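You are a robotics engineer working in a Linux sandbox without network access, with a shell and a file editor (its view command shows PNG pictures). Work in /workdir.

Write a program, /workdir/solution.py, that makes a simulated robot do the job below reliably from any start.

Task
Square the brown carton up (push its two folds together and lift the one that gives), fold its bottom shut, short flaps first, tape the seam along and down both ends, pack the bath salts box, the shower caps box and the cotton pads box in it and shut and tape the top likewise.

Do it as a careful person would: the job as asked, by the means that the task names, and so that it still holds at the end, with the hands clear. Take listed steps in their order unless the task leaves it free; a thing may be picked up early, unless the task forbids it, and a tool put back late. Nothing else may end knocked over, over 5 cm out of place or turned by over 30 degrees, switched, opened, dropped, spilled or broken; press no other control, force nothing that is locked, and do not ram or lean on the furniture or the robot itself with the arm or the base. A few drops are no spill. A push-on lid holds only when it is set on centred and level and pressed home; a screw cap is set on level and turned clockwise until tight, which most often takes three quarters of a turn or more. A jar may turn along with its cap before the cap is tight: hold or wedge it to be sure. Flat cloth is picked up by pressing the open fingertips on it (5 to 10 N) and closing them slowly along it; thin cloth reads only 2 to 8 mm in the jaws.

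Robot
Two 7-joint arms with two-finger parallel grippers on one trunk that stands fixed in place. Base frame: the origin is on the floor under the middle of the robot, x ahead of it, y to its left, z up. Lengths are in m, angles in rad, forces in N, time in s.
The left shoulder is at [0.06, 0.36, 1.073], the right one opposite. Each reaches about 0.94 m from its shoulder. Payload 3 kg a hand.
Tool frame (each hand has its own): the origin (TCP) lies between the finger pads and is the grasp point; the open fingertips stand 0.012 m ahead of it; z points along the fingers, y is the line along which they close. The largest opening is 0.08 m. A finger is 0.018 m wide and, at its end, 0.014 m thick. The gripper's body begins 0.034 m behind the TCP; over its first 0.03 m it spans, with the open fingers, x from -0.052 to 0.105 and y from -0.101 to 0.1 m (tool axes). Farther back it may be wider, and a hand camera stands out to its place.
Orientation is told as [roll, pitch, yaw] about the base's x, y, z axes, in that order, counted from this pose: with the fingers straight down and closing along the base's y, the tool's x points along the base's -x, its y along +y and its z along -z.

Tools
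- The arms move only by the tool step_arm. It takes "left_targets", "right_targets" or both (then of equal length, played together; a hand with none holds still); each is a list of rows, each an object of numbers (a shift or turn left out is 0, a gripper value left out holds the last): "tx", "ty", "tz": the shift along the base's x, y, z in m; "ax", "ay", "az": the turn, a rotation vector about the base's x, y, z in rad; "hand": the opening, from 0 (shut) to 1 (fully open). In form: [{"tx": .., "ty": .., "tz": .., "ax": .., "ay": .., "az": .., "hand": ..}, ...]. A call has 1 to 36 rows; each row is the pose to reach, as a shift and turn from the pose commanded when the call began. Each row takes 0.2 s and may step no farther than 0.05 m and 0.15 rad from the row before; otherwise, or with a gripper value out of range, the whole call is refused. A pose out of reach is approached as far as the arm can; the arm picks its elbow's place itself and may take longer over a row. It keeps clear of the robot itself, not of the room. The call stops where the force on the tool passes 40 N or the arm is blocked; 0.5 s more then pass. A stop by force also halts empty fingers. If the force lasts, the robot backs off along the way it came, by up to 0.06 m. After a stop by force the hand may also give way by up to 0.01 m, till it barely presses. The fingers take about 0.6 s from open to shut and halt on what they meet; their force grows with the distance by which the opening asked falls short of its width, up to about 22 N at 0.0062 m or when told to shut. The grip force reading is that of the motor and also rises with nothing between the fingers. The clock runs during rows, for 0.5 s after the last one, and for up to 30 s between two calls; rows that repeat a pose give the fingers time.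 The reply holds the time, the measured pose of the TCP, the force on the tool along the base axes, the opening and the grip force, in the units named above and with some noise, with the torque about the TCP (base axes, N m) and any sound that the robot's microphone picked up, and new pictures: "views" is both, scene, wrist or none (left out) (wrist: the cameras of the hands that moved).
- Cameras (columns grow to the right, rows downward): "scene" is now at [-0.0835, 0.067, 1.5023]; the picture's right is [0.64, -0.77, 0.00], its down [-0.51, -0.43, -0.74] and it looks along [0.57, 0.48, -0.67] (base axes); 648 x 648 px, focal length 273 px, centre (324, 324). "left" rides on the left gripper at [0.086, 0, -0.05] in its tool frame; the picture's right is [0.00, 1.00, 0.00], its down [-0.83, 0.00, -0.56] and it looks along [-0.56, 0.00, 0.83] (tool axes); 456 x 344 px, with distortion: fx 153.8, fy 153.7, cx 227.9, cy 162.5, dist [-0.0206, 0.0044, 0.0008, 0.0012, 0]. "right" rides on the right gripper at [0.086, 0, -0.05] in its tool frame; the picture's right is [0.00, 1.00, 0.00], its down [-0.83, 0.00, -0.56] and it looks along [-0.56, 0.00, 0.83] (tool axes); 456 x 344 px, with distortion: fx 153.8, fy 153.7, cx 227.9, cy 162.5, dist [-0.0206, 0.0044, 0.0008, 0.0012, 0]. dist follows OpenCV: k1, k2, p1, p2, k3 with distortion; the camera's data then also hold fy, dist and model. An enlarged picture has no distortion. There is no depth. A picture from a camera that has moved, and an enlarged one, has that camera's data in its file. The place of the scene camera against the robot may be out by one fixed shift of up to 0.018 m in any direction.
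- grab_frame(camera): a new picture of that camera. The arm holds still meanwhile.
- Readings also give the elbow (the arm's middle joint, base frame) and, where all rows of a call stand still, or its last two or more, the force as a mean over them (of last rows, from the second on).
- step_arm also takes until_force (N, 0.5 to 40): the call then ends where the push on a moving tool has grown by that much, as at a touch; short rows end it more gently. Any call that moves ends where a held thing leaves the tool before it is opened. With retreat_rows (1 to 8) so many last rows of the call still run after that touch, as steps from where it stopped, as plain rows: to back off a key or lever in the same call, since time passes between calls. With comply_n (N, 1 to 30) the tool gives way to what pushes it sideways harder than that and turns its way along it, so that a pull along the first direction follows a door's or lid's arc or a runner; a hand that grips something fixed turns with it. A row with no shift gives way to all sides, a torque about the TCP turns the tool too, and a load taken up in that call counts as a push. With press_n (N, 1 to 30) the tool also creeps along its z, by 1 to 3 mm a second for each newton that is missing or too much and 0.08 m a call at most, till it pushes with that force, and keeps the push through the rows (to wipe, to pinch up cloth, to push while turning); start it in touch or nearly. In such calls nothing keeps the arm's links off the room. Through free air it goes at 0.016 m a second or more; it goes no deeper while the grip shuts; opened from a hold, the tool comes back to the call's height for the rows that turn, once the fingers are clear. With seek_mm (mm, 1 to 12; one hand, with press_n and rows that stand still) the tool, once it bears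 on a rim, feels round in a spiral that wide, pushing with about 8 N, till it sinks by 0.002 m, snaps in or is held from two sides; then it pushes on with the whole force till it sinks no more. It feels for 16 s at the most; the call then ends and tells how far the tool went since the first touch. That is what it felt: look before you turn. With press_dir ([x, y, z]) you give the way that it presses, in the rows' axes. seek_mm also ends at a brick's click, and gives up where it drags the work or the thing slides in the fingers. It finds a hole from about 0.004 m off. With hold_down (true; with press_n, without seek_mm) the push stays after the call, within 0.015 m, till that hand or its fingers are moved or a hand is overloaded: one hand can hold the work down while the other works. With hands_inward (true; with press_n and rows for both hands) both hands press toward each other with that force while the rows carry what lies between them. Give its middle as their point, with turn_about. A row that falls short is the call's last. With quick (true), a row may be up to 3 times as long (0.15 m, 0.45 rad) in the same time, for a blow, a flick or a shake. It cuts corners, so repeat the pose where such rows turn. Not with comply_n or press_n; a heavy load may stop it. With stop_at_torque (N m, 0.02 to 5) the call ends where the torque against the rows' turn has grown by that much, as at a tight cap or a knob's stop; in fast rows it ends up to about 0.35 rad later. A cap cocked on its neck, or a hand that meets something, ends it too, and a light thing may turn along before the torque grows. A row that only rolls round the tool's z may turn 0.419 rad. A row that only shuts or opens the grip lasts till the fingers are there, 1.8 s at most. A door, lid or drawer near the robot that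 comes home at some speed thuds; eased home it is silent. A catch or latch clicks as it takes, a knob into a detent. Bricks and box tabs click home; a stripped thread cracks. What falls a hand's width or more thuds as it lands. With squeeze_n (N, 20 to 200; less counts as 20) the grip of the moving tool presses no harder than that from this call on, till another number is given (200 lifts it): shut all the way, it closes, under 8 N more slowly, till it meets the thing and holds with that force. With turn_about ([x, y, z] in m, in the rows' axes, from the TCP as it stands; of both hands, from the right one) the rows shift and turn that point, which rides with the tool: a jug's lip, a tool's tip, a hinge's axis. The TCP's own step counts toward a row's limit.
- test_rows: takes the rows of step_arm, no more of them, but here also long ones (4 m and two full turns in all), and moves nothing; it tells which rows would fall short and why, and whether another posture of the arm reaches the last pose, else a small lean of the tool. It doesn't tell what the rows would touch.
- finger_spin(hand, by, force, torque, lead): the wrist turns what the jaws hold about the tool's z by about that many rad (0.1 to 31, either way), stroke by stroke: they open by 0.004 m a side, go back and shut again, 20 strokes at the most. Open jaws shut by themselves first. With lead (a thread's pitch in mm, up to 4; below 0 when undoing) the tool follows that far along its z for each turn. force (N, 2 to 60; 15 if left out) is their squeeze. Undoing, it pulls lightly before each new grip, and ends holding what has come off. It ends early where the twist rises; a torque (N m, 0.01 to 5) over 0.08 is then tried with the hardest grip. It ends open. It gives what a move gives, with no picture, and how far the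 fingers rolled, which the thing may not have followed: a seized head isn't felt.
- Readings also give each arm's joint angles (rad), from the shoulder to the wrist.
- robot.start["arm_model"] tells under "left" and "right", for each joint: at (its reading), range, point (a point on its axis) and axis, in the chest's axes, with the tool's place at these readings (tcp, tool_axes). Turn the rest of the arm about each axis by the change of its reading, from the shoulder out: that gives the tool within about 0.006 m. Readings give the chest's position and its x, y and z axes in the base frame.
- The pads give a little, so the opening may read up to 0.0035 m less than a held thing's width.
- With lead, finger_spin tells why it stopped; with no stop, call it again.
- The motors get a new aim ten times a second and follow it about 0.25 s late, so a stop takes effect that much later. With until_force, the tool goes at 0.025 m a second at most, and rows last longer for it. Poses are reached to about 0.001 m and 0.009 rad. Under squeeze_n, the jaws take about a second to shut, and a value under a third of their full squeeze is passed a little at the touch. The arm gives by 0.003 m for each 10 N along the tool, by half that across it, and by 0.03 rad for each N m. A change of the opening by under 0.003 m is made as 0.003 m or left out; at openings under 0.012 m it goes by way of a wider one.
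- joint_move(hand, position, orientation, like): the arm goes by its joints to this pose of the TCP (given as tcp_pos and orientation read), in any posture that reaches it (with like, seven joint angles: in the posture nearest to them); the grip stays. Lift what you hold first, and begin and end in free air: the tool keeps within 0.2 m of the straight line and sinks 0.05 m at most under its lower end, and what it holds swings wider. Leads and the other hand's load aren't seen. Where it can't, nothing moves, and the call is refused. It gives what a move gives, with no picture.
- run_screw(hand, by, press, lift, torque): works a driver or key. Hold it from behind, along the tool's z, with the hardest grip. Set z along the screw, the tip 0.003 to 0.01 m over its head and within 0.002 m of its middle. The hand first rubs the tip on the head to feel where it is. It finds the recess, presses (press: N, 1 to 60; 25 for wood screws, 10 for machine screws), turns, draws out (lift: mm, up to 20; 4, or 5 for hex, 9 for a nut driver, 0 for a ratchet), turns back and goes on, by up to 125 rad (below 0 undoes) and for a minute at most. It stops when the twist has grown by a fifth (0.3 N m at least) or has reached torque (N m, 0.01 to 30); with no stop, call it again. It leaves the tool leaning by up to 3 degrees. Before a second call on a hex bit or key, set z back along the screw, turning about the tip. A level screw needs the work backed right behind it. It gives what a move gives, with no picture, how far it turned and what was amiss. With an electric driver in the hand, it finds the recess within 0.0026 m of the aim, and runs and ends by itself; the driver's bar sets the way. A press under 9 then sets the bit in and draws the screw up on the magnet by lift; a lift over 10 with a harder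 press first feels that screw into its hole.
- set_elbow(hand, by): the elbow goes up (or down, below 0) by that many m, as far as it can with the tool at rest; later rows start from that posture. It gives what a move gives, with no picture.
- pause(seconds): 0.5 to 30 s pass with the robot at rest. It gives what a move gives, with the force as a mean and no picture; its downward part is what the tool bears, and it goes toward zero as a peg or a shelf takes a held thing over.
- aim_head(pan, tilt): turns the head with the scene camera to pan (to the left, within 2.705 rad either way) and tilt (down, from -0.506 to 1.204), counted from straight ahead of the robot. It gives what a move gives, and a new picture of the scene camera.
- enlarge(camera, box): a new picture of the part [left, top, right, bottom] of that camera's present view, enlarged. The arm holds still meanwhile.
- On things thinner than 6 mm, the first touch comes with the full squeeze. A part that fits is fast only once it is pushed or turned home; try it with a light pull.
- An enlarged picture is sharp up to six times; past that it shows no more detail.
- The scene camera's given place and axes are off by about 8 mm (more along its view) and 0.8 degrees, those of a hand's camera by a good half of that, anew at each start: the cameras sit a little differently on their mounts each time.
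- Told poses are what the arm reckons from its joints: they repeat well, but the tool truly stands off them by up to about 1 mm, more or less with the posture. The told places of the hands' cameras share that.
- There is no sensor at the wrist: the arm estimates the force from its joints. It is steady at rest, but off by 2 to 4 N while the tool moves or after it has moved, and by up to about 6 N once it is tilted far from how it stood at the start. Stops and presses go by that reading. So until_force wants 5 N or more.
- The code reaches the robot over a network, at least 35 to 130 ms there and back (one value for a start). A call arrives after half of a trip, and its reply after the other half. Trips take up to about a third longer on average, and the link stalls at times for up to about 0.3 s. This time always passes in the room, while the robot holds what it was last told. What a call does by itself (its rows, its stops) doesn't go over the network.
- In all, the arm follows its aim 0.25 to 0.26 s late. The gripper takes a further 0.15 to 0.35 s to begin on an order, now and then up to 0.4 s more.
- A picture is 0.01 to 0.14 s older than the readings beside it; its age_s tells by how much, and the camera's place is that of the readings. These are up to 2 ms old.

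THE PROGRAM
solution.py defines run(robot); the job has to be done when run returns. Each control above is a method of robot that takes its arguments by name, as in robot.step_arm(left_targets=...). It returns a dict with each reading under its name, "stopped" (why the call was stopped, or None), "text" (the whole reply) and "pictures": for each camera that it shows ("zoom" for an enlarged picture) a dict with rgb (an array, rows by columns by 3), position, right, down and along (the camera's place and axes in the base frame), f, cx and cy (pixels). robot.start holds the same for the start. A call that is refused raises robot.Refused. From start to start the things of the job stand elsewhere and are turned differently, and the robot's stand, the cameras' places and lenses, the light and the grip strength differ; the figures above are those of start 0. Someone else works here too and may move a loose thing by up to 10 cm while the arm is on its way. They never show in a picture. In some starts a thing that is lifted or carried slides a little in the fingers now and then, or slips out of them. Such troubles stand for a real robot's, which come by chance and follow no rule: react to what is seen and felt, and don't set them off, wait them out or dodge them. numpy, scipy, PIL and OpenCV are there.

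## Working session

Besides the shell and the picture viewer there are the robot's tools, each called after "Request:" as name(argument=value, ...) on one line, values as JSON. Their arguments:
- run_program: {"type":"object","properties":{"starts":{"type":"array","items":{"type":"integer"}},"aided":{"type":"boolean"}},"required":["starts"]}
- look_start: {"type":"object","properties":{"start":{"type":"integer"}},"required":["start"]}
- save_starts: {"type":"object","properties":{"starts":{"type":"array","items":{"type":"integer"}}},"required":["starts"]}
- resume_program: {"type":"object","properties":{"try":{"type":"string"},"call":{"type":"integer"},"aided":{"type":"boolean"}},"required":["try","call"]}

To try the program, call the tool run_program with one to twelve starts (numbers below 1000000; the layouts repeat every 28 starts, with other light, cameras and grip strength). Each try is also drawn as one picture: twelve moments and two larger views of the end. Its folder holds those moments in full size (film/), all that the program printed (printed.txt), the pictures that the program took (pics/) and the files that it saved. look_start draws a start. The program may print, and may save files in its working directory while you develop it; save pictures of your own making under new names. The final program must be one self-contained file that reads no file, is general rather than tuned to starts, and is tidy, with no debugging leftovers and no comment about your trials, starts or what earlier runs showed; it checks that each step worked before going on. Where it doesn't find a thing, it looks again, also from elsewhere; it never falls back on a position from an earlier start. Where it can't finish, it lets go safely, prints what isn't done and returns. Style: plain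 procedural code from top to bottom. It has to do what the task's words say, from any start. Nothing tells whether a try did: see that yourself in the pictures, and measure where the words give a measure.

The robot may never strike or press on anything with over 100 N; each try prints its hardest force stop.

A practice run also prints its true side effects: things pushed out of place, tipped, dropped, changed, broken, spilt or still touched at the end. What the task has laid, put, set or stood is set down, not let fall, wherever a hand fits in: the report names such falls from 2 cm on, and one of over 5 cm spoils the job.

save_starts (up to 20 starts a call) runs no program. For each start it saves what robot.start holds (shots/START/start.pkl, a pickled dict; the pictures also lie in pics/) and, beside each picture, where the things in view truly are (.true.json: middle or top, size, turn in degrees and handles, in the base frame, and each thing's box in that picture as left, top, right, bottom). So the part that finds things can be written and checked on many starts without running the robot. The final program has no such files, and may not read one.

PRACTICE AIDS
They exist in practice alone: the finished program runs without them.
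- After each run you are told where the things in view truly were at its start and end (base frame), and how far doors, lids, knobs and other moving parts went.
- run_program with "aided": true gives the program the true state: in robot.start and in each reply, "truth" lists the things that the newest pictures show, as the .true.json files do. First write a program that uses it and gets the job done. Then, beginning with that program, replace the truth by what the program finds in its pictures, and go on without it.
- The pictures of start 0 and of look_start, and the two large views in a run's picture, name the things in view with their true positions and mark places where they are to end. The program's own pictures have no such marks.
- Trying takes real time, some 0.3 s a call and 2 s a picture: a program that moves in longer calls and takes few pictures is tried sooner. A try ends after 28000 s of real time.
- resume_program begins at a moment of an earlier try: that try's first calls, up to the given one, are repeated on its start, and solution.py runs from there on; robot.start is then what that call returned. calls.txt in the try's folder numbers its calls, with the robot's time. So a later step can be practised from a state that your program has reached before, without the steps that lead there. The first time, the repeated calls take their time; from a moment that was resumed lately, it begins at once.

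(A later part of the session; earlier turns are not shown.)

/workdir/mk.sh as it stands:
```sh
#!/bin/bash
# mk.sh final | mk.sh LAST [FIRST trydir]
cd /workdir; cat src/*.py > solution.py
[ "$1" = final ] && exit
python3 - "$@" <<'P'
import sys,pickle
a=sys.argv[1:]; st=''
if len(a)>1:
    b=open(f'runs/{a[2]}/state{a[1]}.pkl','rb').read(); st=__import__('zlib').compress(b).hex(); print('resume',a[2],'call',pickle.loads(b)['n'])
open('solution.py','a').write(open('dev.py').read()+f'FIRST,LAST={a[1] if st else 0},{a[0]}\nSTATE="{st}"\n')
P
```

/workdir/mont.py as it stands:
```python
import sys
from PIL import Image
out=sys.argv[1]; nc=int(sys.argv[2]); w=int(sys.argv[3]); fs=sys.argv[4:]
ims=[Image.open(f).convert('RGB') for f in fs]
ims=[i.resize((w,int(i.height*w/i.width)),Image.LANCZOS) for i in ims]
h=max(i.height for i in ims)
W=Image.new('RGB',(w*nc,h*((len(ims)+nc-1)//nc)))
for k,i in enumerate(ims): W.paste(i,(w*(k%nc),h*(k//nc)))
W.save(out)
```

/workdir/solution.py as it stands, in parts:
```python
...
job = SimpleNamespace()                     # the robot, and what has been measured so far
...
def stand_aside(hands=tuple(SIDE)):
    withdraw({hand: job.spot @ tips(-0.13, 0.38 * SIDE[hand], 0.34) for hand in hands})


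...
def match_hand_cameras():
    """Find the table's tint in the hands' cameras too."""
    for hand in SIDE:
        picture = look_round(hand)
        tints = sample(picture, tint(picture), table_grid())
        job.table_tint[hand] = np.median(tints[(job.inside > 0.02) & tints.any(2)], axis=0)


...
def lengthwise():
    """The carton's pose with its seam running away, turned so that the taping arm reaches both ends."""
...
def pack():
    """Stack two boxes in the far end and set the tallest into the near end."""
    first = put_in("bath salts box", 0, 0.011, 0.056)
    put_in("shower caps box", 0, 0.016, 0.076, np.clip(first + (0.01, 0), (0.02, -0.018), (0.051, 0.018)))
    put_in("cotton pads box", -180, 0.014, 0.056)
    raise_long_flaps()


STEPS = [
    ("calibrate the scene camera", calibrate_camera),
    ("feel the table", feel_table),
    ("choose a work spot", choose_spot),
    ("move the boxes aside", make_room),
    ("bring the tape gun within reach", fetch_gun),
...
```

Request:
run_program(starts=[101,102,103,104,105,106,107,108,109,110,111,112])

```text
start 101: the program ran to its end; ended at 770 s after 370 calls; force stops 0; side effects: none; picture: runs/098_start101/film.png
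truly, at the start (base frame, m): brown carton middle [0.604, -0.347, 0.735], turned -74.0 degrees; bath salts box middle [0.72, 0.155, 0.758], turned 47.0 degrees; brown carton inside top [0.564, -0.358, 0.806], turned -74.0 degrees; shower caps box middle [0.867, -0.086, 0.749], turned -9.0 degrees; cotton pads box middle [0.64, -0.108, 0.76], turned 27.0 degrees; brown carton back bottom flap middle [0.562, -0.504, 0.743], turned to 0.0 degrees (shut 90.0, open 0.0); brown carton front bottom flap middle [0.524, -0.37, 0.735], turned to 0.0 degrees (shut 90.0, open 0.0); brown carton left bottom flap middle [0.518, -0.335, 0.741], turned to 0.0 degrees (shut 90.0, open 0.0); brown carton back wall middle [0.643, -0.481, 0.743], turned to 178.0 degrees (shut 90.0, open 0.0); brown carton left wall middle [0.594, -0.313, 0.741], turned to 2.0 degrees (shut 90.0, open 0.0); brown carton back top flap middle [0.723, -0.458, 0.743], turned to 0.0 degrees (shut 90.0, open 0.0); brown carton front top flap middle [0.685, -0.324, 0.735], turned to 0.0 degrees (shut 90.0, open 0.0); brown carton left top flap middle [0.671, -0.291, 0.741], turned to 0.0 degrees (shut 90.0, open 0.0); red tape gun middle [0.681, -0.724, 0.762], turned -3.0 degrees
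truly, at the end (base frame, m): brown carton middle [0.632, 0.009, 0.783], turned -1.0 degrees; bath salts box middle [0.683, -0.067, 0.765], turned -3.0 degrees; shower caps box middle [0.682, -0.059, 0.806], turned -3.0 degrees; cotton pads box middle [0.583, -0.064, 0.767], turned 178.0 degrees; brown carton front top flap middle [0.631, -0.026, 0.831], turned to 90.3 degrees (shut 90.0, open 0.0)
truly, parts that move: brown carton back bottom flap turns from 90 (shut) to 0 (open) degrees: 0 at the start, 0 to 90.5 on the way, 90 at the end; brown carton front bottom flap turns from 90 (shut) to 0 (open) degrees: 0 at the start, 0 to 90.5 on the way, 90 at the end; brown carton left bottom flap turns from 90 (shut) to 0 (open) degrees: 0 at the start, 0 to 154 on the way, 89.7 at the end; brown carton back wall turns from 90 (shut) to 0 (open) degrees: 178 at the start, 46.2 to 178 on the way, 90.8 at the end; brown carton left wall turns from 90 (shut) to 0 (open) degrees: 2 at the start, 2 to 133.8 on the way, 89.2 at the end; brown carton back top flap turns from 90 (shut) to 0 (open) degrees: 0 at the start, -88.3 to 90.3 on the way, 90.3 at the end; brown carton front top flap turns from 90 (shut) to 0 (open) degrees: 0 at the start, -88.3 to 90.3 on the way, 90.3 at the end; brown carton left top flap turns from 90 (shut) to 0 (open) degrees: 0 at the start, 0 to 116.3 on the way, 90 at the end
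The carton is packed, and taped at the bottom and the top.

start 102: the program ran to its end; ended at 780 s after 379 calls; force stops 0; side effects: none; picture: runs/098_start102/film.png
truly, at the start (base frame, m): brown carton middle [0.667, -0.239, 0.74], turned -123.0 degrees; bath salts box middle [0.544, 0.004, 0.763], turned 43.0 degrees; brown carton inside top [0.632, -0.216, 0.811], turned -123.0 degrees; shower caps box middle [0.74, 0.032, 0.754], turned 3.0 degrees; cotton pads box middle [0.731, -0.048, 0.765], turned -14.0 degrees; brown carton back wall middle [0.591, -0.356, 0.748], turned to 178.0 degrees (shut 90.0, open 0.0); brown carton right bottom flap middle [0.505, -0.342, 0.742], turned to -0.0 degrees (shut 90.0, open 0.0); brown carton back bottom flap middle [0.52, -0.311, 0.748], turned to 0.0 degrees (shut 90.0, open 0.0); brown carton back top flap middle [0.661, -0.402, 0.748], turned to 0.0 degrees (shut 90.0, open 0.0); red tape gun middle [0.615, -0.616, 0.767], turned 17.0 degrees; brown carton front bottom flap middle [0.597, -0.193, 0.74], turned to 0.0 degrees (shut 90.0, open 0.0); brown carton front top flap middle [0.737, -0.285, 0.74], turned to 0.0 degrees (shut 90.0, open 0.0); brown carton left wall middle [0.686, -0.209, 0.746], turned to 2.0 degrees (shut 90.0, open 0.0); brown carton left bottom flap middle [0.619, -0.166, 0.746], turned to 0.0 degrees (shut 90.0, open 0.0); brown carton left top flap middle [0.753, -0.253, 0.746], turned to 0.0 degrees (shut 90.0, open 0.0)
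truly, at the end (base frame, m): brown carton middle [0.634, -0.072, 0.788], turned -180.0 degrees; bath salts box middle [0.684, -0.002, 0.77], turned 0.0 degrees; shower caps box middle [0.682, 0.005, 0.811], turned 0.0 degrees; cotton pads box middle [0.586, -0.004, 0.772], turned -178.0 degrees; red tape gun middle [0.614, -0.612, 0.767], turned 16.0 degrees; brown carton front top flap middle [0.634, -0.037, 0.836], turned to 90.3 degrees (shut 90.0, open 0.0); brown carton back top flap middle [0.628, 0.036, 0.836], turned to 90.3 degrees (shut 90.0, open 0.0)
truly, parts that move: brown carton back wall turns from 90 (shut) to 0 (open) degrees: 178 at the start, 47.6 to 178 on the way, 92.8 at the end; brown carton right bottom flap turns from 90 (shut) to 0 (open) degrees: -0 at the start, -0 to 156.5 on the way, 89.7 at the end; brown carton back bottom flap turns from 90 (shut) to 0 (open) degrees: 0 at the start, 0 to 90.5 on the way, 90 at the end; brown carton back top flap turns from 90 (shut) to 0 (open) degrees: 0 at the start, -87.9 to 90.3 on the way, 90.3 at the end; brown carton front bottom flap turns from 90 (shut) to 0 (open) degrees: 0 at the start, 0 to 90.4 on the way, 90 at the end; brown carton front top flap turns from 90 (shut) to 0 (open) degrees: 0 at the start, -66.8 to 90.3 on the way, 90.3 at the end; brown carton left wall turns from 90 (shut) to 0 (open) degrees: 2 at the start, 2 to 132.4 on the way, 87.2 at the end; brown carton left bottom flap turns from 90 (shut) to 0 (open) degrees: 0 at the start, 0 to 154.6 on the way, 89.7 at the end
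The carton is packed, and taped at the bottom and the top.

start 103: the program ran to its end; ended at 733 s after 359 calls; force stops 1, the hardest at 40 N; side effects: none; picture: runs/098_start103/film.png
truly, at the start (base frame, m): bath salts box middle [0.647, 0.186, 0.77], turned 106.0 degrees; brown carton inside top [0.668, -0.011, 0.819], turned -93.0 degrees; shower caps box middle [0.738, 0.254, 0.761], turned 147.0 degrees; cotton pads box middle [0.876, 0.204, 0.772], turned -23.0 degrees; brown carton back wall middle [0.702, -0.153, 0.756], turned to 178.0 degrees (shut 90.0, open 0.0); brown carton back bottom flap middle [0.619, -0.148, 0.756], turned to 0.0 degrees (shut 90.0, open 0.0); brown carton back top flap middle [0.786, -0.158, 0.756], turned to 0.0 degrees (shut 90.0, open 0.0); brown carton front bottom flap middle [0.627, -0.008, 0.747], turned to 0.0 degrees (shut 90.0, open 0.0); brown carton left wall middle [0.712, 0.022, 0.753], turned to 2.0 degrees (shut 90.0, open 0.0); brown carton left bottom flap middle [0.633, 0.026, 0.753], turned to 0.0 degrees (shut 90.0, open 0.0); brown carton front top flap middle [0.794, -0.018, 0.747], turned to 0.0 degrees (shut 90.0, open 0.0); brown carton left top flap middle [0.792, 0.017, 0.753], turned to 0.0 degrees (shut 90.0, open 0.0); red tape gun middle [0.85, -0.337, 0.774], turned 14.0 degrees
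truly, at the end (base frame, m): brown carton middle [0.633, -0.071, 0.795], turned 180.0 degrees; bath salts box middle [0.682, -0.001, 0.777], turned 179.0 degrees; shower caps box middle [0.681, -0.007, 0.818], turned 180.0 degrees; cotton pads box middle [0.584, -0.001, 0.779], turned 180.0 degrees; brown carton back top flap middle [0.627, 0.037, 0.843], turned to 90.3 degrees (shut 90.0, open 0.0); brown carton front top flap middle [0.633, -0.035, 0.843], turned to 90.3 degrees (shut 90.0, open 0.0); brown carton back wall middle [0.627, 0.073, 0.795], turned to 92.7 degrees (shut 90.0, open 0.0)
truly, parts that move: brown carton back wall turns from 90 (shut) to 0 (open) degrees: 178 at the start, 47.3 to 178 on the way, 92.7 at the end; brown carton back bottom flap turns from 90 (shut) to 0 (open) degrees: 0 at the start, 0 to 90.4 on the way, 90 at the end; brown carton back top flap turns from 90 (shut) to 0 (open) degrees: 0 at the start, -88.6 to 90.3 on the way, 90.3 at the end; brown carton front bottom flap turns from 90 (shut) to 0 (open) degrees: 0 at the start, 0 to 90.5 on the way, 90 at the end; brown carton left wall turns from 90 (shut) to 0 (open) degrees: 2 at the start, 2 to 132.7 on the way, 87.3 at the end; brown carton left bottom flap turns from 90 (shut) to 0 (open) degrees: 0 at the start, 0 to 158.3 on the way, 89.7 at the end; brown carton front top flap turns from 90 (shut) to 0 (open) degrees: 0 at the start, -64.9 to 90.3 on the way, 90.3 at the end; brown carton left top flap turns from 90 (shut) to 0 (open) degrees: 0 at the start, 0 to 93.1 on the way, 90 at the end
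The carton is packed, and taped at the bottom and the top.

start 104: the program ran to its end; ended at 448 s after 241 calls; force stops 0; side effects: none; picture: runs/098_start104/film.png
truly, at the start (base frame, m): brown carton middle [0.709, -0.12, 0.751], turned -96.0 degrees; bath salts box middle [0.674, 0.093, 0.774], turned -123.0 degrees; brown carton inside top [0.667, -0.116, 0.823], turned -96.0 degrees; shower caps box middle [0.708, 0.252, 0.765], turned 159.0 degrees; cotton pads box middle [0.86, 0.141, 0.776], turned 135.0 degrees; brown carton back bottom flap middle [0.612, -0.251, 0.76], turned to 0.0 degrees (shut 90.0, open 0.0); brown carton back wall middle [0.695, -0.26, 0.76], turned to 178.0 degrees (shut 90.0, open 0.0); brown carton back top flap middle [0.779, -0.268, 0.76], turned to 0.0 degrees (shut 90.0, open 0.0); brown carton front bottom flap middle [0.626, -0.112, 0.751], turned to 0.0 degrees (shut 90.0, open 0.0); brown carton left bottom flap middle [0.633, -0.078, 0.758], turned to 0.0 degrees (shut 90.0, open 0.0); brown carton left wall middle [0.713, -0.086, 0.758], turned to 2.0 degrees (shut 90.0, open 0.0); brown carton front top flap middle [0.793, -0.129, 0.751], turned to 0.0 degrees (shut 90.0, open 0.0); brown carton left top flap middle [0.792, -0.093, 0.758], turned to 0.0 degrees (shut 90.0, open 0.0); red tape gun middle [0.741, -0.507, 0.778], turned 35.0 degrees
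truly, at the end (base frame, m): brown carton middle [0.539, -0.044, 0.868], turned -5.0 degrees; bath salts box middle [0.565, 0.43, 0.774], turned -180.0 degrees; brown carton inside top [0.545, 0.028, 0.911], turned -5.0 degrees; shower caps box middle [0.633, 0.339, 0.765], turned 171.0 degrees; cotton pads box middle [0.675, 0.444, 0.776], turned 180.0 degrees
truly, parts that move: brown carton back bottom flap turns from 90 (shut) to 0 (open) degrees: 0 at the start, 0 to 90.4 on the way, 51.3 at the end; brown carton back wall turns from 90 (shut) to 0 (open) degrees: 178 at the start, 46.9 to 178 on the way, 92.7 at the end; brown carton back top flap turns from 90 (shut) to 0 (open) degrees: 0 at the start, 0 to 1.6 on the way, 1.5 at the end; brown carton front bottom flap turns from 90 (shut) to 0 (open) degrees: 0 at the start, 0 to 89.8 on the way, 51 at the end; brown carton left bottom flap turns from 90 (shut) to 0 (open) degrees: 0 at the start, 0 to 157.4 on the way, 94.8 at the end; brown carton left wall turns from 90 (shut) to 0 (open) degrees: 2 at the start, 2 to 133.1 on the way, 87.3 at the end; brown carton front top flap turns from 90 (shut) to 0 (open) degrees: 0 at the start, -1.5 to 0.6 on the way, -1.5 at the end; brown carton left top flap turns from 90 (shut) to 0 (open) degrees: 0 at the start, 0 to 0 on the way, 0 at the end
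Given up: a pose is out of reach. Not done: tape the bottom; turn the carton over; pack the three boxes; fold the top shut; tape the top; leave the tape gun where it was.

start 105: the program ran to its end; ended at 878 s after 404 calls; force stops 0; side effects: none; picture: runs/098_start105/film.png
truly, at the start (base frame, m): brown carton middle [0.697, -0.04, 0.745], turned -99.0 degrees; bath salts box middle [0.573, 0.207, 0.768], turned -72.0 degrees; brown carton inside top [0.655, -0.034, 0.817], turned -99.0 degrees; shower caps box middle [0.554, 0.362, 0.759], turned -92.0 degrees; cotton pads box middle [0.728, 0.231, 0.77], turned -113.0 degrees; brown carton back bottom flap middle [0.593, -0.166, 0.754], turned to 0.0 degrees (shut 90.0, open 0.0); brown carton back wall middle [0.676, -0.179, 0.754], turned to 178.0 degrees (shut 90.0, open 0.0); brown carton back top flap middle [0.759, -0.191, 0.754], turned to 0.0 degrees (shut 90.0, open 0.0); brown carton front bottom flap middle [0.614, -0.028, 0.745], turned to 0.0 degrees (shut 90.0, open 0.0); red tape gun middle [0.729, -0.391, 0.772], turned 25.0 degrees; brown carton left bottom flap middle [0.623, 0.006, 0.752], turned to 0.0 degrees (shut 90.0, open 0.0); brown carton left wall middle [0.702, -0.006, 0.752], turned to 2.0 degrees (shut 90.0, open 0.0); brown carton front top flap middle [0.78, -0.053, 0.745], turned to 0.0 degrees (shut 90.0, open 0.0); brown carton left top flap middle [0.781, -0.017, 0.752], turned to 0.0 degrees (shut 90.0, open 0.0)
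truly, at the end (base frame, m): brown carton middle [0.636, -0.036, 0.793], turned -177.0 degrees; bath salts box middle [0.682, 0.036, 0.776], turned 4.0 degrees; shower caps box middle [0.681, 0.044, 0.817], turned 3.0 degrees; cotton pads box middle [0.582, 0.03, 0.778], turned -177.0 degrees; red tape gun middle [0.725, -0.385, 0.772], turned 24.0 degrees; brown carton back top flap middle [0.624, 0.071, 0.841], turned to 90.3 degrees (shut 90.0, open 0.0); brown carton back wall middle [0.622, 0.107, 0.793], turned to 92.7 degrees (shut 90.0, open 0.0); brown carton front top flap middle [0.634, -0.001, 0.841], turned to 90.3 degrees (shut 90.0, open 0.0)
truly, parts that move: brown carton back bottom flap turns from 90 (shut) to 0 (open) degrees: 0 at the start, 0 to 90.4 on the way, 90 at the end; brown carton back wall turns from 90 (shut) to 0 (open) degrees: 178 at the start, 47.8 to 178 on the way, 92.7 at the end; brown carton back top flap turns from 90 (shut) to 0 (open) degrees: 0 at the start, -88.4 to 90.3 on the way, 90.3 at the end; brown carton front bottom flap turns from 90 (shut) to 0 (open) degrees: 0 at the start, 0 to 90.5 on the way, 90 at the end; brown carton left bottom flap turns from 90 (shut) to 0 (open) degrees: 0 at the start, 0 to 158.8 on the way, 89.7 at the end; brown carton left wall turns from 90 (shut) to 0 (open) degrees: 2 at the start, 2 to 132.2 on the way, 87.3 at the end; brown carton front top flap turns from 90 (shut) to 0 (open) degrees: 0 at the start, -66.5 to 90.3 on the way, 90.3 at the end; brown carton left top flap turns from 90 (shut) to 0 (open) degrees: 0 at the start, 0 to 93.3 on the way, 90 at the end
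The carton is packed, and taped at the bottom and the top.

start 106: the program ran to its end; ended at 843 s after 412 calls; force stops 0; side effects: none; picture: runs/098_start106/film.png
truly, at the start (base frame, m): brown carton middle [0.713, -0.351, 0.739], turned -73.0 degrees; bath salts box middle [0.769, -0.097, 0.762], turned 121.0 degrees; brown carton inside top [0.673, -0.363, 0.811], turned -73.0 degrees; shower caps box middle [0.785, 0.062, 0.753], turned 11.0 degrees; cotton pads box middle [0.906, -0.104, 0.764], turned 134.0 degrees; brown carton front bottom flap middle [0.633, -0.375, 0.739], turned to 0.0 degrees (shut 90.0, open 0.0); brown carton left bottom flap middle [0.627, -0.341, 0.745], turned to 0.0 degrees (shut 90.0, open 0.0); brown carton back bottom flap middle [0.674, -0.509, 0.748], turned to 0.0 degrees (shut 90.0, open 0.0); brown carton left wall middle [0.703, -0.318, 0.745], turned to 2.0 degrees (shut 90.0, open 0.0); brown carton back wall middle [0.754, -0.485, 0.748], turned to 178.0 degrees (shut 90.0, open 0.0); brown carton left top flap middle [0.78, -0.295, 0.745], turned to 0.0 degrees (shut 90.0, open 0.0); brown carton front top flap middle [0.794, -0.327, 0.739], turned to 0.0 degrees (shut 90.0, open 0.0); brown carton back top flap middle [0.834, -0.461, 0.748], turned to 0.0 degrees (shut 90.0, open 0.0)
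truly, at the end (base frame, m): brown carton middle [0.64, -0.039, 0.787], turned 0.0 degrees; bath salts box middle [0.694, -0.113, 0.769], turned 179.0 degrees; shower caps box middle [0.694, -0.118, 0.81], turned -1.0 degrees; cotton pads box middle [0.594, -0.112, 0.771], turned -1.0 degrees; brown carton front top flap middle [0.64, -0.075, 0.835], turned to 90.3 degrees (shut 90.0, open 0.0)
truly, parts that move: brown carton front bottom flap turns from 90 (shut) to 0 (open) degrees: 0 at the start, -0.4 to 90.4 on the way, 90 at the end; brown carton left bottom flap turns from 90 (shut) to 0 (open) degrees: 0 at the start, 0 to 151.7 on the way, 89.7 at the end; brown carton back bottom flap turns from 90 (shut) to 0 (open) degrees: 0 at the start, 0 to 90.4 on the way, 90 at the end; brown carton left wall turns from 90 (shut) to 0 (open) degrees: 2 at the start, 2 to 133.8 on the way, 88.4 at the end; brown carton back wall turns from 90 (shut) to 0 (open) degrees: 178 at the start, 46.2 to 178 on the way, 91.6 at the end; brown carton left top flap turns from 90 (shut) to 0 (open) degrees: 0 at the start, 0 to 116.4 on the way, 90 at the end; brown carton front top flap turns from 90 (shut) to 0 (open) degrees: 0 at the start, -88.5 to 90.3 on the way, 90.3 at the end; brown carton back top flap turns from 90 (shut) to 0 (open) degrees: 0 at the start, -88.3 to 90.3 on the way, 90.3 at the end
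The carton is packed, and taped at the bottom and the top.

start 107: the program ran to its end; ended at 728 s after 348 calls; force stops 0; side effects: none; picture: runs/098_start107/film.png
truly, at the start (base frame, m): brown carton middle [0.601, -0.017, 0.742], turned -2.0 degrees; bath salts box middle [0.731, 0.353, 0.766], turned -9.0 degrees; brown carton inside top [0.6, -0.06, 0.814], turned -2.0 degrees; shower caps box middle [0.628, 0.212, 0.757], turned -74.0 degrees; cotton pads box middle [0.75, 0.226, 0.768], turned 36.0 degrees; brown carton left bottom flap middle [0.564, -0.096, 0.749], turned to 0.0 degrees (shut 90.0, open 0.0); brown carton front bottom flap middle [0.599, -0.101, 0.742], turned to 0.0 degrees (shut 90.0, open 0.0); brown carton left wall middle [0.566, -0.016, 0.749], turned to 2.0 degrees (shut 90.0, open 0.0); brown carton left top flap middle [0.568, 0.064, 0.749], turned to 0.0 degrees (shut 90.0, open 0.0); brown carton back bottom flap middle [0.739, -0.105, 0.751], turned to 0.0 degrees (shut 90.0, open 0.0); brown carton front top flap middle [0.604, 0.066, 0.742], turned to 0.0 degrees (shut 90.0, open 0.0); brown carton back wall middle [0.741, -0.022, 0.751], turned to 178.0 degrees (shut 90.0, open 0.0); brown carton back top flap middle [0.744, 0.062, 0.751], turned to 0.0 degrees (shut 90.0, open 0.0); red tape gun middle [0.76, -0.379, 0.77], turned -1.0 degrees
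truly, at the end (base frame, m): brown carton middle [0.634, 0.067, 0.79], turned -2.0 degrees; bath salts box middle [0.685, -0.008, 0.773], turned -2.0 degrees; shower caps box middle [0.685, -0.003, 0.814], turned -3.0 degrees; cotton pads box middle [0.59, -0.005, 0.775], turned 178.0 degrees; red tape gun middle [0.76, -0.376, 0.77], turned 0.0 degrees; brown carton front top flap middle [0.633, 0.031, 0.838], turned to 90.3 degrees (shut 90.0, open 0.0)
truly, parts that move: brown carton left bottom flap turns from 90 (shut) to 0 (open) degrees: 0 at the start, 0 to 153.6 on the way, 89.7 at the end; brown carton front bottom flap turns from 90 (shut) to 0 (open) degrees: 0 at the start, -0.2 to 90.5 on the way, 90 at the end; brown carton left wall turns from 90 (shut) to 0 (open) degrees: 2 at the start, 2 to 132.8 on the way, 88.4 at the end; brown carton left top flap turns from 90 (shut) to 0 (open) degrees: 0 at the start, 0 to 116.3 on the way, 90 at the end; brown carton back bottom flap turns from 90 (shut) to 0 (open) degrees: 0 at the start, 0 to 90.5 on the way, 90 at the end; brown carton front top flap turns from 90 (shut) to 0 (open) degrees: 0 at the start, -87.8 to 90.3 on the way, 90.3 at the end; brown carton back wall turns from 90 (shut) to 0 (open) degrees: 178 at the start, 47.2 to 178 on the way, 91.6 at the end; brown carton back top flap turns from 90 (shut) to 0 (open) degrees: 0 at the start, -88.5 to 90.3 on the way, 90.3 at the end
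The carton is packed, and taped at the bottom and the top.

start 108: the program ran to its end; ended at 914 s after 431 calls; force stops 0; side effects: none; picture: runs/098_start108/film.png
truly, at the start (base frame, m): brown carton middle [0.614, -0.174, 0.741], turned -54.0 degrees; bath salts box middle [0.587, 0.235, 0.764], turned 30.0 degrees; brown carton inside top [0.58, -0.199, 0.812], turned -54.0 degrees; shower caps box middle [0.744, 0.204, 0.755], turned -137.0 degrees; cotton pads box middle [0.637, 0.118, 0.766], turned -79.0 degrees; brown carton left bottom flap middle [0.529, -0.192, 0.747], turned to 0.0 degrees (shut 90.0, open 0.0); brown carton front bottom flap middle [0.546, -0.223, 0.741], turned to 0.0 degrees (shut 90.0, open 0.0); brown carton back bottom flap middle [0.628, -0.337, 0.75], turned to 0.0 degrees (shut 90.0, open 0.0); brown carton left wall middle [0.594, -0.146, 0.747], turned to 2.0 degrees (shut 90.0, open 0.0); brown carton left top flap middle [0.659, -0.099, 0.747], turned to 0.0 degrees (shut 90.0, open 0.0); brown carton back wall middle [0.696, -0.288, 0.75], turned to 178.0 degrees (shut 90.0, open 0.0); brown carton front top flap middle [0.682, -0.125, 0.741], turned to 0.0 degrees (shut 90.0, open 0.0); brown carton back top flap middle [0.764, -0.239, 0.75], turned to 0.0 degrees (shut 90.0, open 0.0)
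truly, at the end (base frame, m): brown carton middle [0.635, -0.071, 0.789], turned -180.0 degrees; red tape gun middle [0.713, -0.537, 0.768], turned 7.0 degrees; brown carton front top flap middle [0.634, -0.035, 0.837], turned to 90.3 degrees (shut 90.0, open 0.0)
truly, parts that move: brown carton left bottom flap turns from 90 (shut) to 0 (open) degrees: 0 at the start, 0 to 153.5 on the way, 89.7 at the end; brown carton front bottom flap turns from 90 (shut) to 0 (open) degrees: 0 at the start, -0.4 to 90.4 on the way, 90 at the end; brown carton back bottom flap turns from 90 (shut) to 0 (open) degrees: 0 at the start, 0 to 90.5 on the way, 90 at the end; brown carton left wall turns from 90 (shut) to 0 (open) degrees: 2 at the start, 2 to 132.9 on the way, 87.3 at the end; brown carton left top flap turns from 90 (shut) to 0 (open) degrees: 0 at the start, 0 to 93.2 on the way, 90 at the end; brown carton back wall turns from 90 (shut) to 0 (open) degrees: 178 at the start, 47.1 to 178 on the way, 92.7 at the end; brown carton front top flap turns from 90 (shut) to 0 (open) degrees: 0 at the start, -88.4 to 90.3 on the way, 90.3 at the end; brown carton back top flap turns from 90 (shut) to 0 (open) degrees: 0 at the start, -88 to 90.3 on the way, 90.3 at the end
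The carton is packed, and taped at the bottom and the top.

start 109: the program ran to its end; ended at 554 s after 265 calls; force stops 1, the hardest at 40 N; side effects: none; picture: runs/098_start109/film.png
truly, at the start (base frame, m): bath salts box middle [0.603, 0.236, 0.765], turned 9.0 degrees; brown carton inside top [0.606, 0.069, 0.813], turned -81.0 degrees; shower caps box middle [0.57, 0.32, 0.756], turned -11.0 degrees; cotton pads box middle [0.708, 0.4, 0.767], turned 18.0 degrees; brown carton back bottom flap middle [0.586, -0.076, 0.75], turned to 0.0 degrees (shut 90.0, open 0.0); brown carton front bottom flap middle [0.564, 0.062, 0.741], turned to 0.0 degrees (shut 90.0, open 0.0); brown carton left bottom flap middle [0.563, 0.097, 0.748], turned to 0.0 degrees (shut 90.0, open 0.0); brown carton back wall middle [0.669, -0.063, 0.75], turned to 178.0 degrees (shut 90.0, open 0.0); brown carton left wall middle [0.642, 0.11, 0.748], turned to 2.0 degrees (shut 90.0, open 0.0); brown carton back top flap middle [0.752, -0.05, 0.75], turned to 0.0 degrees (shut 90.0, open 0.0); brown carton front top flap middle [0.73, 0.088, 0.741], turned to 0.0 degrees (shut 90.0, open 0.0); brown carton left top flap middle [0.721, 0.122, 0.748], turned to 0.0 degrees (shut 90.0, open 0.0)
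truly, at the end (base frame, m): brown carton middle [0.639, -0.07, 0.789], turned -180.0 degrees; bath salts box middle [0.656, 0.193, 0.765], turned 4.0 degrees; brown carton inside top [0.639, 0.002, 0.747], turned -180.0 degrees; shower caps box middle [0.57, 0.32, 0.756], turned -11.0 degrees; cotton pads box middle [0.708, 0.4, 0.767], turned 18.0 degrees
truly, parts that move: brown carton back bottom flap turns from 90 (shut) to 0 (open) degrees: 0 at the start, 0 to 90.5 on the way, 90.4 at the end; brown carton front bottom flap turns from 90 (shut) to 0 (open) degrees: 0 at the start, -0.3 to 90.5 on the way, 90.4 at the end; brown carton left bottom flap turns from 90 (shut) to 0 (open) degrees: 0 at the start, 0 to 157 on the way, 91.7 at the end; brown carton back wall turns from 90 (shut) to 0 (open) degrees: 178 at the start, 45.6 to 178 on the way, 92.8 at the end; brown carton left wall turns from 90 (shut) to 0 (open) degrees: 2 at the start, 2 to 134.4 on the way, 87.2 at the end; brown carton back top flap turns from 90 (shut) to 0 (open) degrees: 0 at the start, -88.1 to 15.1 on the way, -2.5 at the end; brown carton front top flap turns from 90 (shut) to 0 (open) degrees: 0 at the start, -47.1 to 11.1 on the way, -6.6 at the end; brown carton left top flap turns from 90 (shut) to 0 (open) degrees: 0 at the start, 0 to 0 on the way, -0 at the end
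Given up: the bath salts box and the carton are not ready for packing. Not done: pack the three boxes; fold the top shut; tape the top; leave the tape gun where it was.

start 110: the program ran to its end; ended at 705 s after 335 calls; force stops 0; side effects: none; picture: runs/098_start110/film.png
truly, at the start (base frame, m): brown carton middle [0.661, 0.062, 0.735], turned -51.0 degrees; bath salts box middle [0.488, 0.233, 0.758], turned -175.0 degrees; brown carton inside top [0.629, 0.035, 0.807], turned -51.0 degrees; shower caps box middle [0.521, 0.413, 0.749], turned 144.0 degrees; cotton pads box middle [0.67, 0.285, 0.76], turned 110.0 degrees; brown carton left bottom flap middle [0.577, 0.039, 0.741], turned to 0.0 degrees (shut 90.0, open 0.0); brown carton front bottom flap middle [0.596, 0.009, 0.735], turned to 0.0 degrees (shut 90.0, open 0.0); brown carton back bottom flap middle [0.684, -0.1, 0.744], turned to 0.0 degrees (shut 90.0, open 0.0); brown carton left wall middle [0.639, 0.089, 0.741], turned to 2.0 degrees (shut 90.0, open 0.0); brown carton back wall middle [0.749, -0.048, 0.744], turned to 178.0 degrees (shut 90.0, open 0.0); brown carton left top flap middle [0.702, 0.139, 0.741], turned to 0.0 degrees (shut 90.0, open 0.0); brown carton front top flap middle [0.727, 0.114, 0.735], turned to 0.0 degrees (shut 90.0, open 0.0); brown carton back top flap middle [0.814, 0.005, 0.744], turned to 0.0 degrees (shut 90.0, open 0.0)
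truly, at the end (base frame, m): brown carton middle [0.637, -0.049, 0.783], turned -178.0 degrees; bath salts box middle [0.686, 0.023, 0.765], turned -178.0 degrees; shower caps box middle [0.685, 0.009, 0.806], turned -178.0 degrees; cotton pads box middle [0.584, 0.017, 0.767], turned 1.0 degrees; brown carton back top flap middle [0.628, 0.058, 0.831], turned to 90.3 degrees (shut 90.0, open 0.0); brown carton front top flap middle [0.636, -0.013, 0.831], turned to 90.3 degrees (shut 90.0, open 0.0); brown carton back wall middle [0.626, 0.094, 0.783], turned to 92.7 degrees (shut 90.0, open 0.0)
truly, parts that move: brown carton left bottom flap turns from 90 (shut) to 0 (open) degrees: 0 at the start, 0 to 159 on the way, 89.7 at the end; brown carton front bottom flap turns from 90 (shut) to 0 (open) degrees: 0 at the start, 0 to 90.3 on the way, 90 at the end; brown carton back bottom flap turns from 90 (shut) to 0 (open) degrees: 0 at the start, 0 to 90.4 on the way, 90 at the end; brown carton left wall turns from 90 (shut) to 0 (open) degrees: 2 at the start, 2 to 132.7 on the way, 87.3 at the end; brown carton back wall turns from 90 (shut) to 0 (open) degrees: 178 at the start, 47.3 to 178 on the way, 92.7 at the end; brown carton left top flap turns from 90 (shut) to 0 (open) degrees: 0 at the start, 0 to 93.3 on the way, 90 at the end; brown carton front top flap turns from 90 (shut) to 0 (open) degrees: 0 at the start, -88.1 to 90.3 on the way, 90.3 at the end; brown carton back top flap turns from 90 (shut) to 0 (open) degrees: 0 at the start, -88.8 to 90.3 on the way, 90.3 at the end
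The carton is packed, and taped at the bottom and the top.

start 111: the program ran to its end; ended at 717 s after 346 calls; force stops 0; side effects: none; picture: runs/098_start111/film.png
truly, at the start (base frame, m): bath salts box middle [0.531, 0.281, 0.772], turned 95.0 degrees; brown carton inside top [0.578, 0.11, 0.82], turned -75.0 degrees; shower caps box middle [0.59, 0.505, 0.763], turned -15.0 degrees; cotton pads box middle [0.418, 0.32, 0.774], turned 135.0 degrees; brown carton back bottom flap middle [0.573, -0.036, 0.757], turned to 0.0 degrees (shut 90.0, open 0.0); brown carton front bottom flap middle [0.538, 0.099, 0.749], turned to 0.0 degrees (shut 90.0, open 0.0); brown carton left bottom flap middle [0.533, 0.134, 0.755], turned to 0.0 degrees (shut 90.0, open 0.0); brown carton back wall middle [0.654, -0.015, 0.757], turned to 178.0 degrees (shut 90.0, open 0.0); brown carton left wall middle [0.61, 0.154, 0.755], turned to 2.0 degrees (shut 90.0, open 0.0)
truly, at the end (base frame, m): brown carton middle [0.61, 0.093, 0.797], turned 177.0 degrees; bath salts box middle [0.661, 0.161, 0.779], turned 178.0 degrees; shower caps box middle [0.661, 0.155, 0.82], turned -2.0 degrees; cotton pads box middle [0.568, 0.165, 0.781], turned -2.0 degrees; red tape gun middle [0.757, -0.239, 0.776], turned 24.0 degrees; brown carton right top flap middle [0.539, 0.17, 0.841], turned to 90.0 degrees (shut 90.0, open 0.0); brown carton front top flap middle [0.611, 0.128, 0.845], turned to 90.3 degrees (shut 90.0, open 0.0); brown carton back top flap middle [0.609, 0.201, 0.845], turned to 90.3 degrees (shut 90.0, open 0.0)
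truly, parts that move: brown carton back bottom flap turns from 90 (shut) to 0 (open) degrees: 0 at the start, 0 to 90.4 on the way, 90 at the end; brown carton front bottom flap turns from 90 (shut) to 0 (open) degrees: 0 at the start, -0.3 to 90.5 on the way, 90 at the end; brown carton left bottom flap turns from 90 (shut) to 0 (open) degrees: 0 at the start, 0 to 158.8 on the way, 89.7 at the end; brown carton back wall turns from 90 (shut) to 0 (open) degrees: 178 at the start, 46.6 to 178 on the way, 92.8 at the end; brown carton left wall turns from 90 (shut) to 0 (open) degrees: 2 at the start, 2 to 133.4 on the way, 87.2 at the end; brown carton left top flap turns from 90 (shut) to 0 (open) degrees: 0 at the start, 0 to 93.2 on the way, 90 at the end; brown carton front top flap turns from 90 (shut) to 0 (open) degrees: 0 at the start, -88.2 to 90.3 on the way, 90.3 at the end; brown carton back top flap turns from 90 (shut) to 0 (open) degrees: 0 at the start, -88.3 to 90.3 on the way, 90.3 at the end
The carton is packed, and taped at the bottom and the top.

start 112: the program ran to its end; ended at 786 s after 364 calls; force stops 0; side effects: none; picture: runs/098_start112/film.png
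truly, at the start (base frame, m): brown carton middle [0.727, -0.165, 0.74], turned -96.0 degrees; bath salts box middle [0.736, 0.06, 0.763], turned -44.0 degrees; brown carton inside top [0.685, -0.161, 0.812], turned -96.0 degrees; shower caps box middle [0.703, 0.252, 0.754], turned -98.0 degrees; cotton pads box middle [0.927, 0.142, 0.765], turned -1.0 degrees; brown carton back bottom flap middle [0.63, -0.296, 0.749], turned to 0.0 degrees (shut 90.0, open 0.0); brown carton back wall middle [0.713, -0.304, 0.749], turned to 178.0 degrees (shut 90.0, open 0.0); brown carton left bottom flap middle [0.651, -0.122, 0.746], turned to 0.0 degrees (shut 90.0, open 0.0); brown carton front bottom flap middle [0.643, -0.157, 0.74], turned to 0.0 degrees (shut 90.0, open 0.0); brown carton left wall middle [0.73, -0.13, 0.746], turned to 2.0 degrees (shut 90.0, open 0.0); brown carton back top flap middle [0.797, -0.312, 0.749], turned to 0.0 degrees (shut 90.0, open 0.0); brown carton left top flap middle [0.81, -0.138, 0.746], turned to 0.0 degrees (shut 90.0, open 0.0); brown carton front top flap middle [0.81, -0.173, 0.74], turned to 0.0 degrees (shut 90.0, open 0.0)
truly, at the end (base frame, m): brown carton middle [0.643, -0.073, 0.788], turned 180.0 degrees; bath salts box middle [0.688, -0.004, 0.77], turned -6.0 degrees; shower caps box middle [0.691, 0.007, 0.811], turned -1.0 degrees; cotton pads box middle [0.591, -0.003, 0.772], turned 180.0 degrees; brown carton front top flap middle [0.643, -0.037, 0.836], turned to 90.3 degrees (shut 90.0, open 0.0); brown carton back top flap middle [0.637, 0.035, 0.836], turned to 90.3 degrees (shut 90.0, open 0.0)
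truly, parts that move: brown carton back bottom flap turns from 90 (shut) to 0 (open) degrees: 0 at the start, 0 to 90.5 on the way, 90 at the end; brown carton back wall turns from 90 (shut) to 0 (open) degrees: 178 at the start, 47.2 to 178 on the way, 92.8 at the end; brown carton left bottom flap turns from 90 (shut) to 0 (open) degrees: 0 at the start, 0 to 152.8 on the way, 89.7 at the end; brown carton front bottom flap turns from 90 (shut) to 0 (open) degrees: 0 at the start, 0 to 90.4 on the way, 90 at the end; brown carton left wall turns from 90 (shut) to 0 (open) degrees: 2 at the start, 2 to 132.8 on the way, 87.2 at the end; brown carton back top flap turns from 90 (shut) to 0 (open) degrees: 0 at the start, -88.2 to 90.3 on the way, 90.3 at the end; brown carton left top flap turns from 90 (shut) to 0 (open) degrees: 0 at the start, 0 to 93.3 on the way, 90 at the end; brown carton front top flap turns from 90 (shut) to 0 (open) degrees: 0 at the start, -67.4 to 90.3 on the way, 90.3 at the end
The carton is packed, and taped at the bottom and the top.
```

```bash
cd /workdir; sed -n '160,241p' runs/098_start104/calls.txt | awk '{printf "%s:%s:%s ",$1,$2,substr($4,1,3)}'; echo; ls runs/098_start104/pics/*.png | tail -26 | xargs -n1 basename | tr '\n' ' '; echo; sed -n '195,265p' runs/098_start109/calls.txt | awk '{printf "%s:%s:%s ",$1,$2,substr($4,1,3)}'; echo; ls runs/098_start109/pics/*.png | tail -20 | xargs -n1 basename | tr '\n' ' '
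```

```text
160:298.4:ste 161:299.7:ste 162:300.9:ste 163:302.7:ste 164:310.5:ste 165:312.8:ste 166:314.2:ste 167:318.2:ste 168:318.4:enl 169:319.1:enl 170:319.5:gra 171:319.8:enl 172:320.1:enl 173:322.6:ste 174:322.8:enl 175:323.2:gra 176:323.5:enl 177:327.5:ste 178:329.2:set 179:329.3:gra 180:329.6:enl 181:335.1:ste 182:337.8:ste 183:338.9:ste 184:340.3:ste 185:341.2:ste 186:342.4:ste 187:343.3:ste 188:351.1:ste 189:354.8:ste 190:356.0:ste 191:358.0:ste 192:361.3:ste 193:363.1:set 194:363.2:enl 195:363.7:enl 196:364.1:enl 197:369.1:ste 198:373.5:ste 199:376.0:ste 200:380.0:ste 201:380.1:enl 202:380.8:enl 203:383.5:ste 204:383.8:enl 205:385.7:ste 206:388.4:ste 207:389.4:ste 208:390.9:ste 209:391.8:ste 210:393.7:ste 211:394.8:ste 212:396.6:ste 213:404.4:ste 214:407.5:ste 215:407.6:enl 216:412.2:ste 217:415.4:ste 218:417.5:ste 219:419.1:ste 220:420.1:ste 221:420.3:gra 222:422.0:ste 223:425.1:ste 224:425.2:gra 225:426.5:ste 226:431.1:ste 227:431.3:enl 228:431.8:enl 229:432.2:gra 230:432.4:enl 231:434.8:ste 232:435.0:gra 233:435.3:enl 234:435.6:gra 235:435.8:enl 236:436.0:gra 237:436.2:enl 238:440.6:ste 239:442.2:ste 240:443.2:ste 241:448.0:ste 
202_zoom.png 203_zoom.png 205_zoom.png 206_scene.png 207_zoom.png 210_scene.png 211_zoom.png 226_zoom.png 227_zoom.png 228_zoom.png 234_zoom.png 235_zoom.png 237_zoom.png 249_zoom.png 256_right.png 259_right.png 262_zoom.png 263_zoom.png 264_scene.png 265_zoom.png 267_scene.png 268_zoom.png 269_left.png 270_zoom.png 271_right.png 272_zoom.png 
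195:400.1:ste 196:402.0:ste 197:403.6:ste 198:409.8:ste 199:411.3:ste 200:415.9:ste 201:416.0:enl 202:416.6:gra 203:416.9:enl 204:420.3:ste 205:421.8:ste 206:423.7:ste 207:425.3:ste 208:431.5:ste 209:432.9:ste 210:437.6:ste 211:437.7:enl 212:438.2:gra 213:438.5:enl 214:442.2:ste 215:443.6:ste 216:445.5:ste 217:447.1:ste 218:453.6:ste 219:455.0:ste 220:459.6:ste 221:459.7:enl 222:460.4:gra 223:460.7:enl 224:464.1:ste 225:465.7:ste 226:467.6:ste 227:469.3:ste 228:475.7:ste 229:477.1:ste 230:481.8:ste 231:481.9:enl 232:482.5:gra 233:482.8:enl 234:483.1:enl 235:487.6:ste 236:490.4:ste 237:492.0:ste 238:496.6:ste 239:496.8:enl 240:500.5:ste 241:502.0:ste 242:504.4:ste 243:506.1:ste 244:512.7:ste 245:514.1:ste 246:518.7:ste 247:518.9:enl 248:519.4:gra 249:519.7:enl 250:520.0:enl 251:523.7:ste 252:525.2:ste 253:527.1:ste 254:529.1:ste 255:530.6:ste 256:532.5:ste 257:534.2:ste 258:540.8:ste 259:542.2:ste 260:546.7:ste 261:547.9:set 262:549.5:ste 263:550.8:ste 264:552.8:ste 265:554.0:set 
227_scene.png 228_zoom.png 237_zoom.png 238_scene.png 239_zoom.png 247_zoom.png 248_scene.png 249_zoom.png 257_zoom.png 258_scene.png 259_zoom.png 267_zoom.png 268_scene.png 269_zoom.png 270_zoom.png 275_zoom.png 284_zoom.png 285_scene.png 286_zoom.png 287_zoom.png 
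```

```bash
cd /workdir; p=runs/098_start104/pics; q=runs/098_start109/pics; python3 mont.py /tmp/m.png 5 360 $p/203_zoom.png $p/226_zoom.png $p/249_zoom.png $p/256_right.png $p/259_right.png $p/262_zoom.png $p/271_right.png $q/227_scene.png $q/257_zoom.png $q/284_zoom.png && echo ok
```

```text
ok
```

View /tmp/m.png

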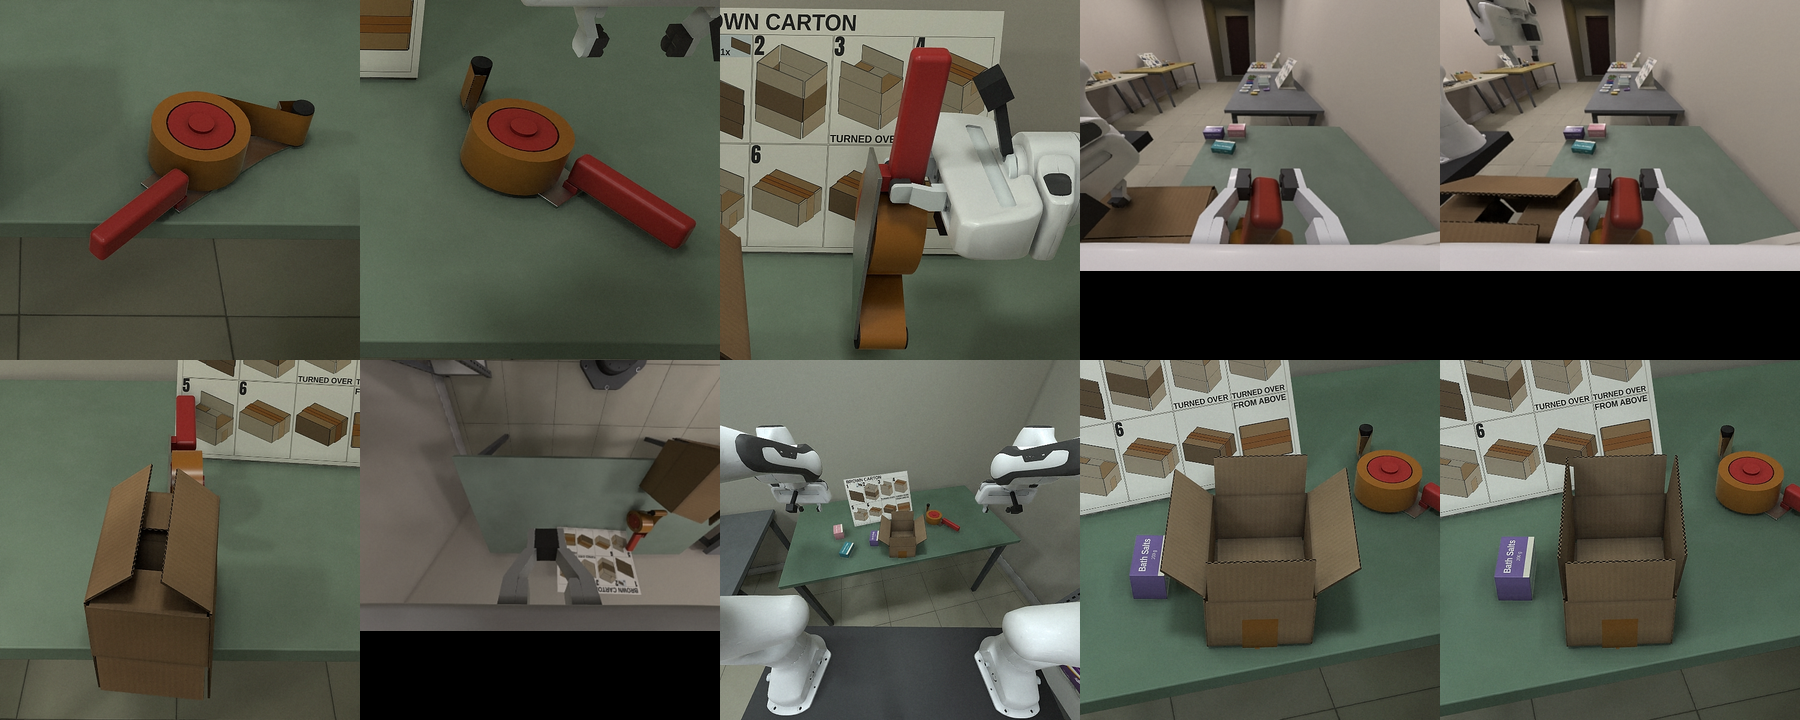

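```bash
cd /workdir; sed -n '176,195p' runs/098_start109/calls.txt | awk '{printf "%s:%s:%s ",$1,$2,substr($4,1,3)}'; ./mk.sh 3
```

```text
176:373.2:enl 177:373.7:enl 178:375.6:ste 179:375.7:enl 180:377.1:ste 181:379.7:ste 182:381.6:ste 183:382.6:ste 184:386.1:ste 185:387.1:ste 186:389.4:ste 187:389.5:gra 188:391.4:ste 189:393.8:ste 190:393.9:enl 191:394.5:enl 192:394.9:gra 193:395.1:enl 194:398.6:ste 195:400.1:ste 
```

Request:
run_program(starts=[109], aided=true)

```text
start 109: the program ran to its end; ended at 62 s after 54 calls; force stops 0; side effects: none; picture: runs/099_start109/film.png
truly, at the start (base frame, m): bath salts box middle [0.603, 0.236, 0.765], turned 9.0 degrees; brown carton inside top [0.606, 0.069, 0.813], turned -81.0 degrees; shower caps box middle [0.57, 0.32, 0.756], turned -11.0 degrees; cotton pads box middle [0.708, 0.4, 0.767], turned 18.0 degrees; brown carton back bottom flap middle [0.586, -0.076, 0.75], turned to 0.0 degrees (shut 90.0, open 0.0); brown carton front bottom flap middle [0.564, 0.062, 0.741], turned to 0.0 degrees (shut 90.0, open 0.0); brown carton left bottom flap middle [0.563, 0.097, 0.748], turned to 0.0 degrees (shut 90.0, open 0.0); brown carton back wall middle [0.669, -0.063, 0.75], turned to 178.0 degrees (shut 90.0, open 0.0); brown carton left wall middle [0.642, 0.11, 0.748], turned to 2.0 degrees (shut 90.0, open 0.0); brown carton back top flap middle [0.752, -0.05, 0.75], turned to 0.0 degrees (shut 90.0, open 0.0); brown carton front top flap middle [0.73, 0.088, 0.741], turned to 0.0 degrees (shut 90.0, open 0.0); brown carton left top flap middle [0.721, 0.122, 0.748], turned to 0.0 degrees (shut 90.0, open 0.0)
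truly, at the end (base frame, m): bath salts box middle [0.49, 0.4, 0.765], turned 0.0 degrees; brown carton inside top [0.606, 0.068, 0.813], turned -81.0 degrees; shower caps box middle [0.57, 0.32, 0.756], turned -11.0 degrees; cotton pads box middle [0.708, 0.4, 0.767], turned 18.0 degrees; brown carton left bottom flap middle [0.563, 0.097, 0.748], turned to 0.0 degrees (shut 90.0, open 0.0)
truly, parts that move: brown carton back bottom flap turns from 90 (shut) to 0 (open) degrees: 0 at the start, 0 to 0 on the way, 0 at the end; brown carton front bottom flap turns from 90 (shut) to 0 (open) degrees: 0 at the start, 0 to 0 on the way, 0 at the end; brown carton left bottom flap turns from 90 (shut) to 0 (open) degrees: 0 at the start, 0 to 0 on the way, 0 at the end; brown carton back wall turns from 90 (shut) to 0 (open) degrees: 178 at the start, 178 to 178 on the way, 178 at the end; brown carton left wall turns from 90 (shut) to 0 (open) degrees: 2 at the start, 2 to 2 on the way, 2 at the end; brown carton back top flap turns from 90 (shut) to 0 (open) degrees: 0 at the start, 0 to 0 on the way, 0 at the end; brown carton front top flap turns from 90 (shut) to 0 (open) degrees: 0 at the start, 0 to 0 on the way, 0 at the end; brown carton left top flap turns from 90 (shut) to 0 (open) degrees: 0 at the start, 0 to 0 on the way, 0 at the end
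```

```bash
cd /workdir; cat > slip2.sh <<'P'
#!/bin/bash
# slip2.sh devtry(state4) : dev build that starts with packing
./mk.sh 4 4 $1
cat >> solution.py <<Q
def _rec():
    stand_aside(); match_hand_cameras(); job.carton=lengthwise(); pack()
STEPS[4]=("pack",_rec)
Q
P
chmod +x slip2.sh; ./slip2.sh 099_start109
```

```text
resume 099_start109 call 54
```

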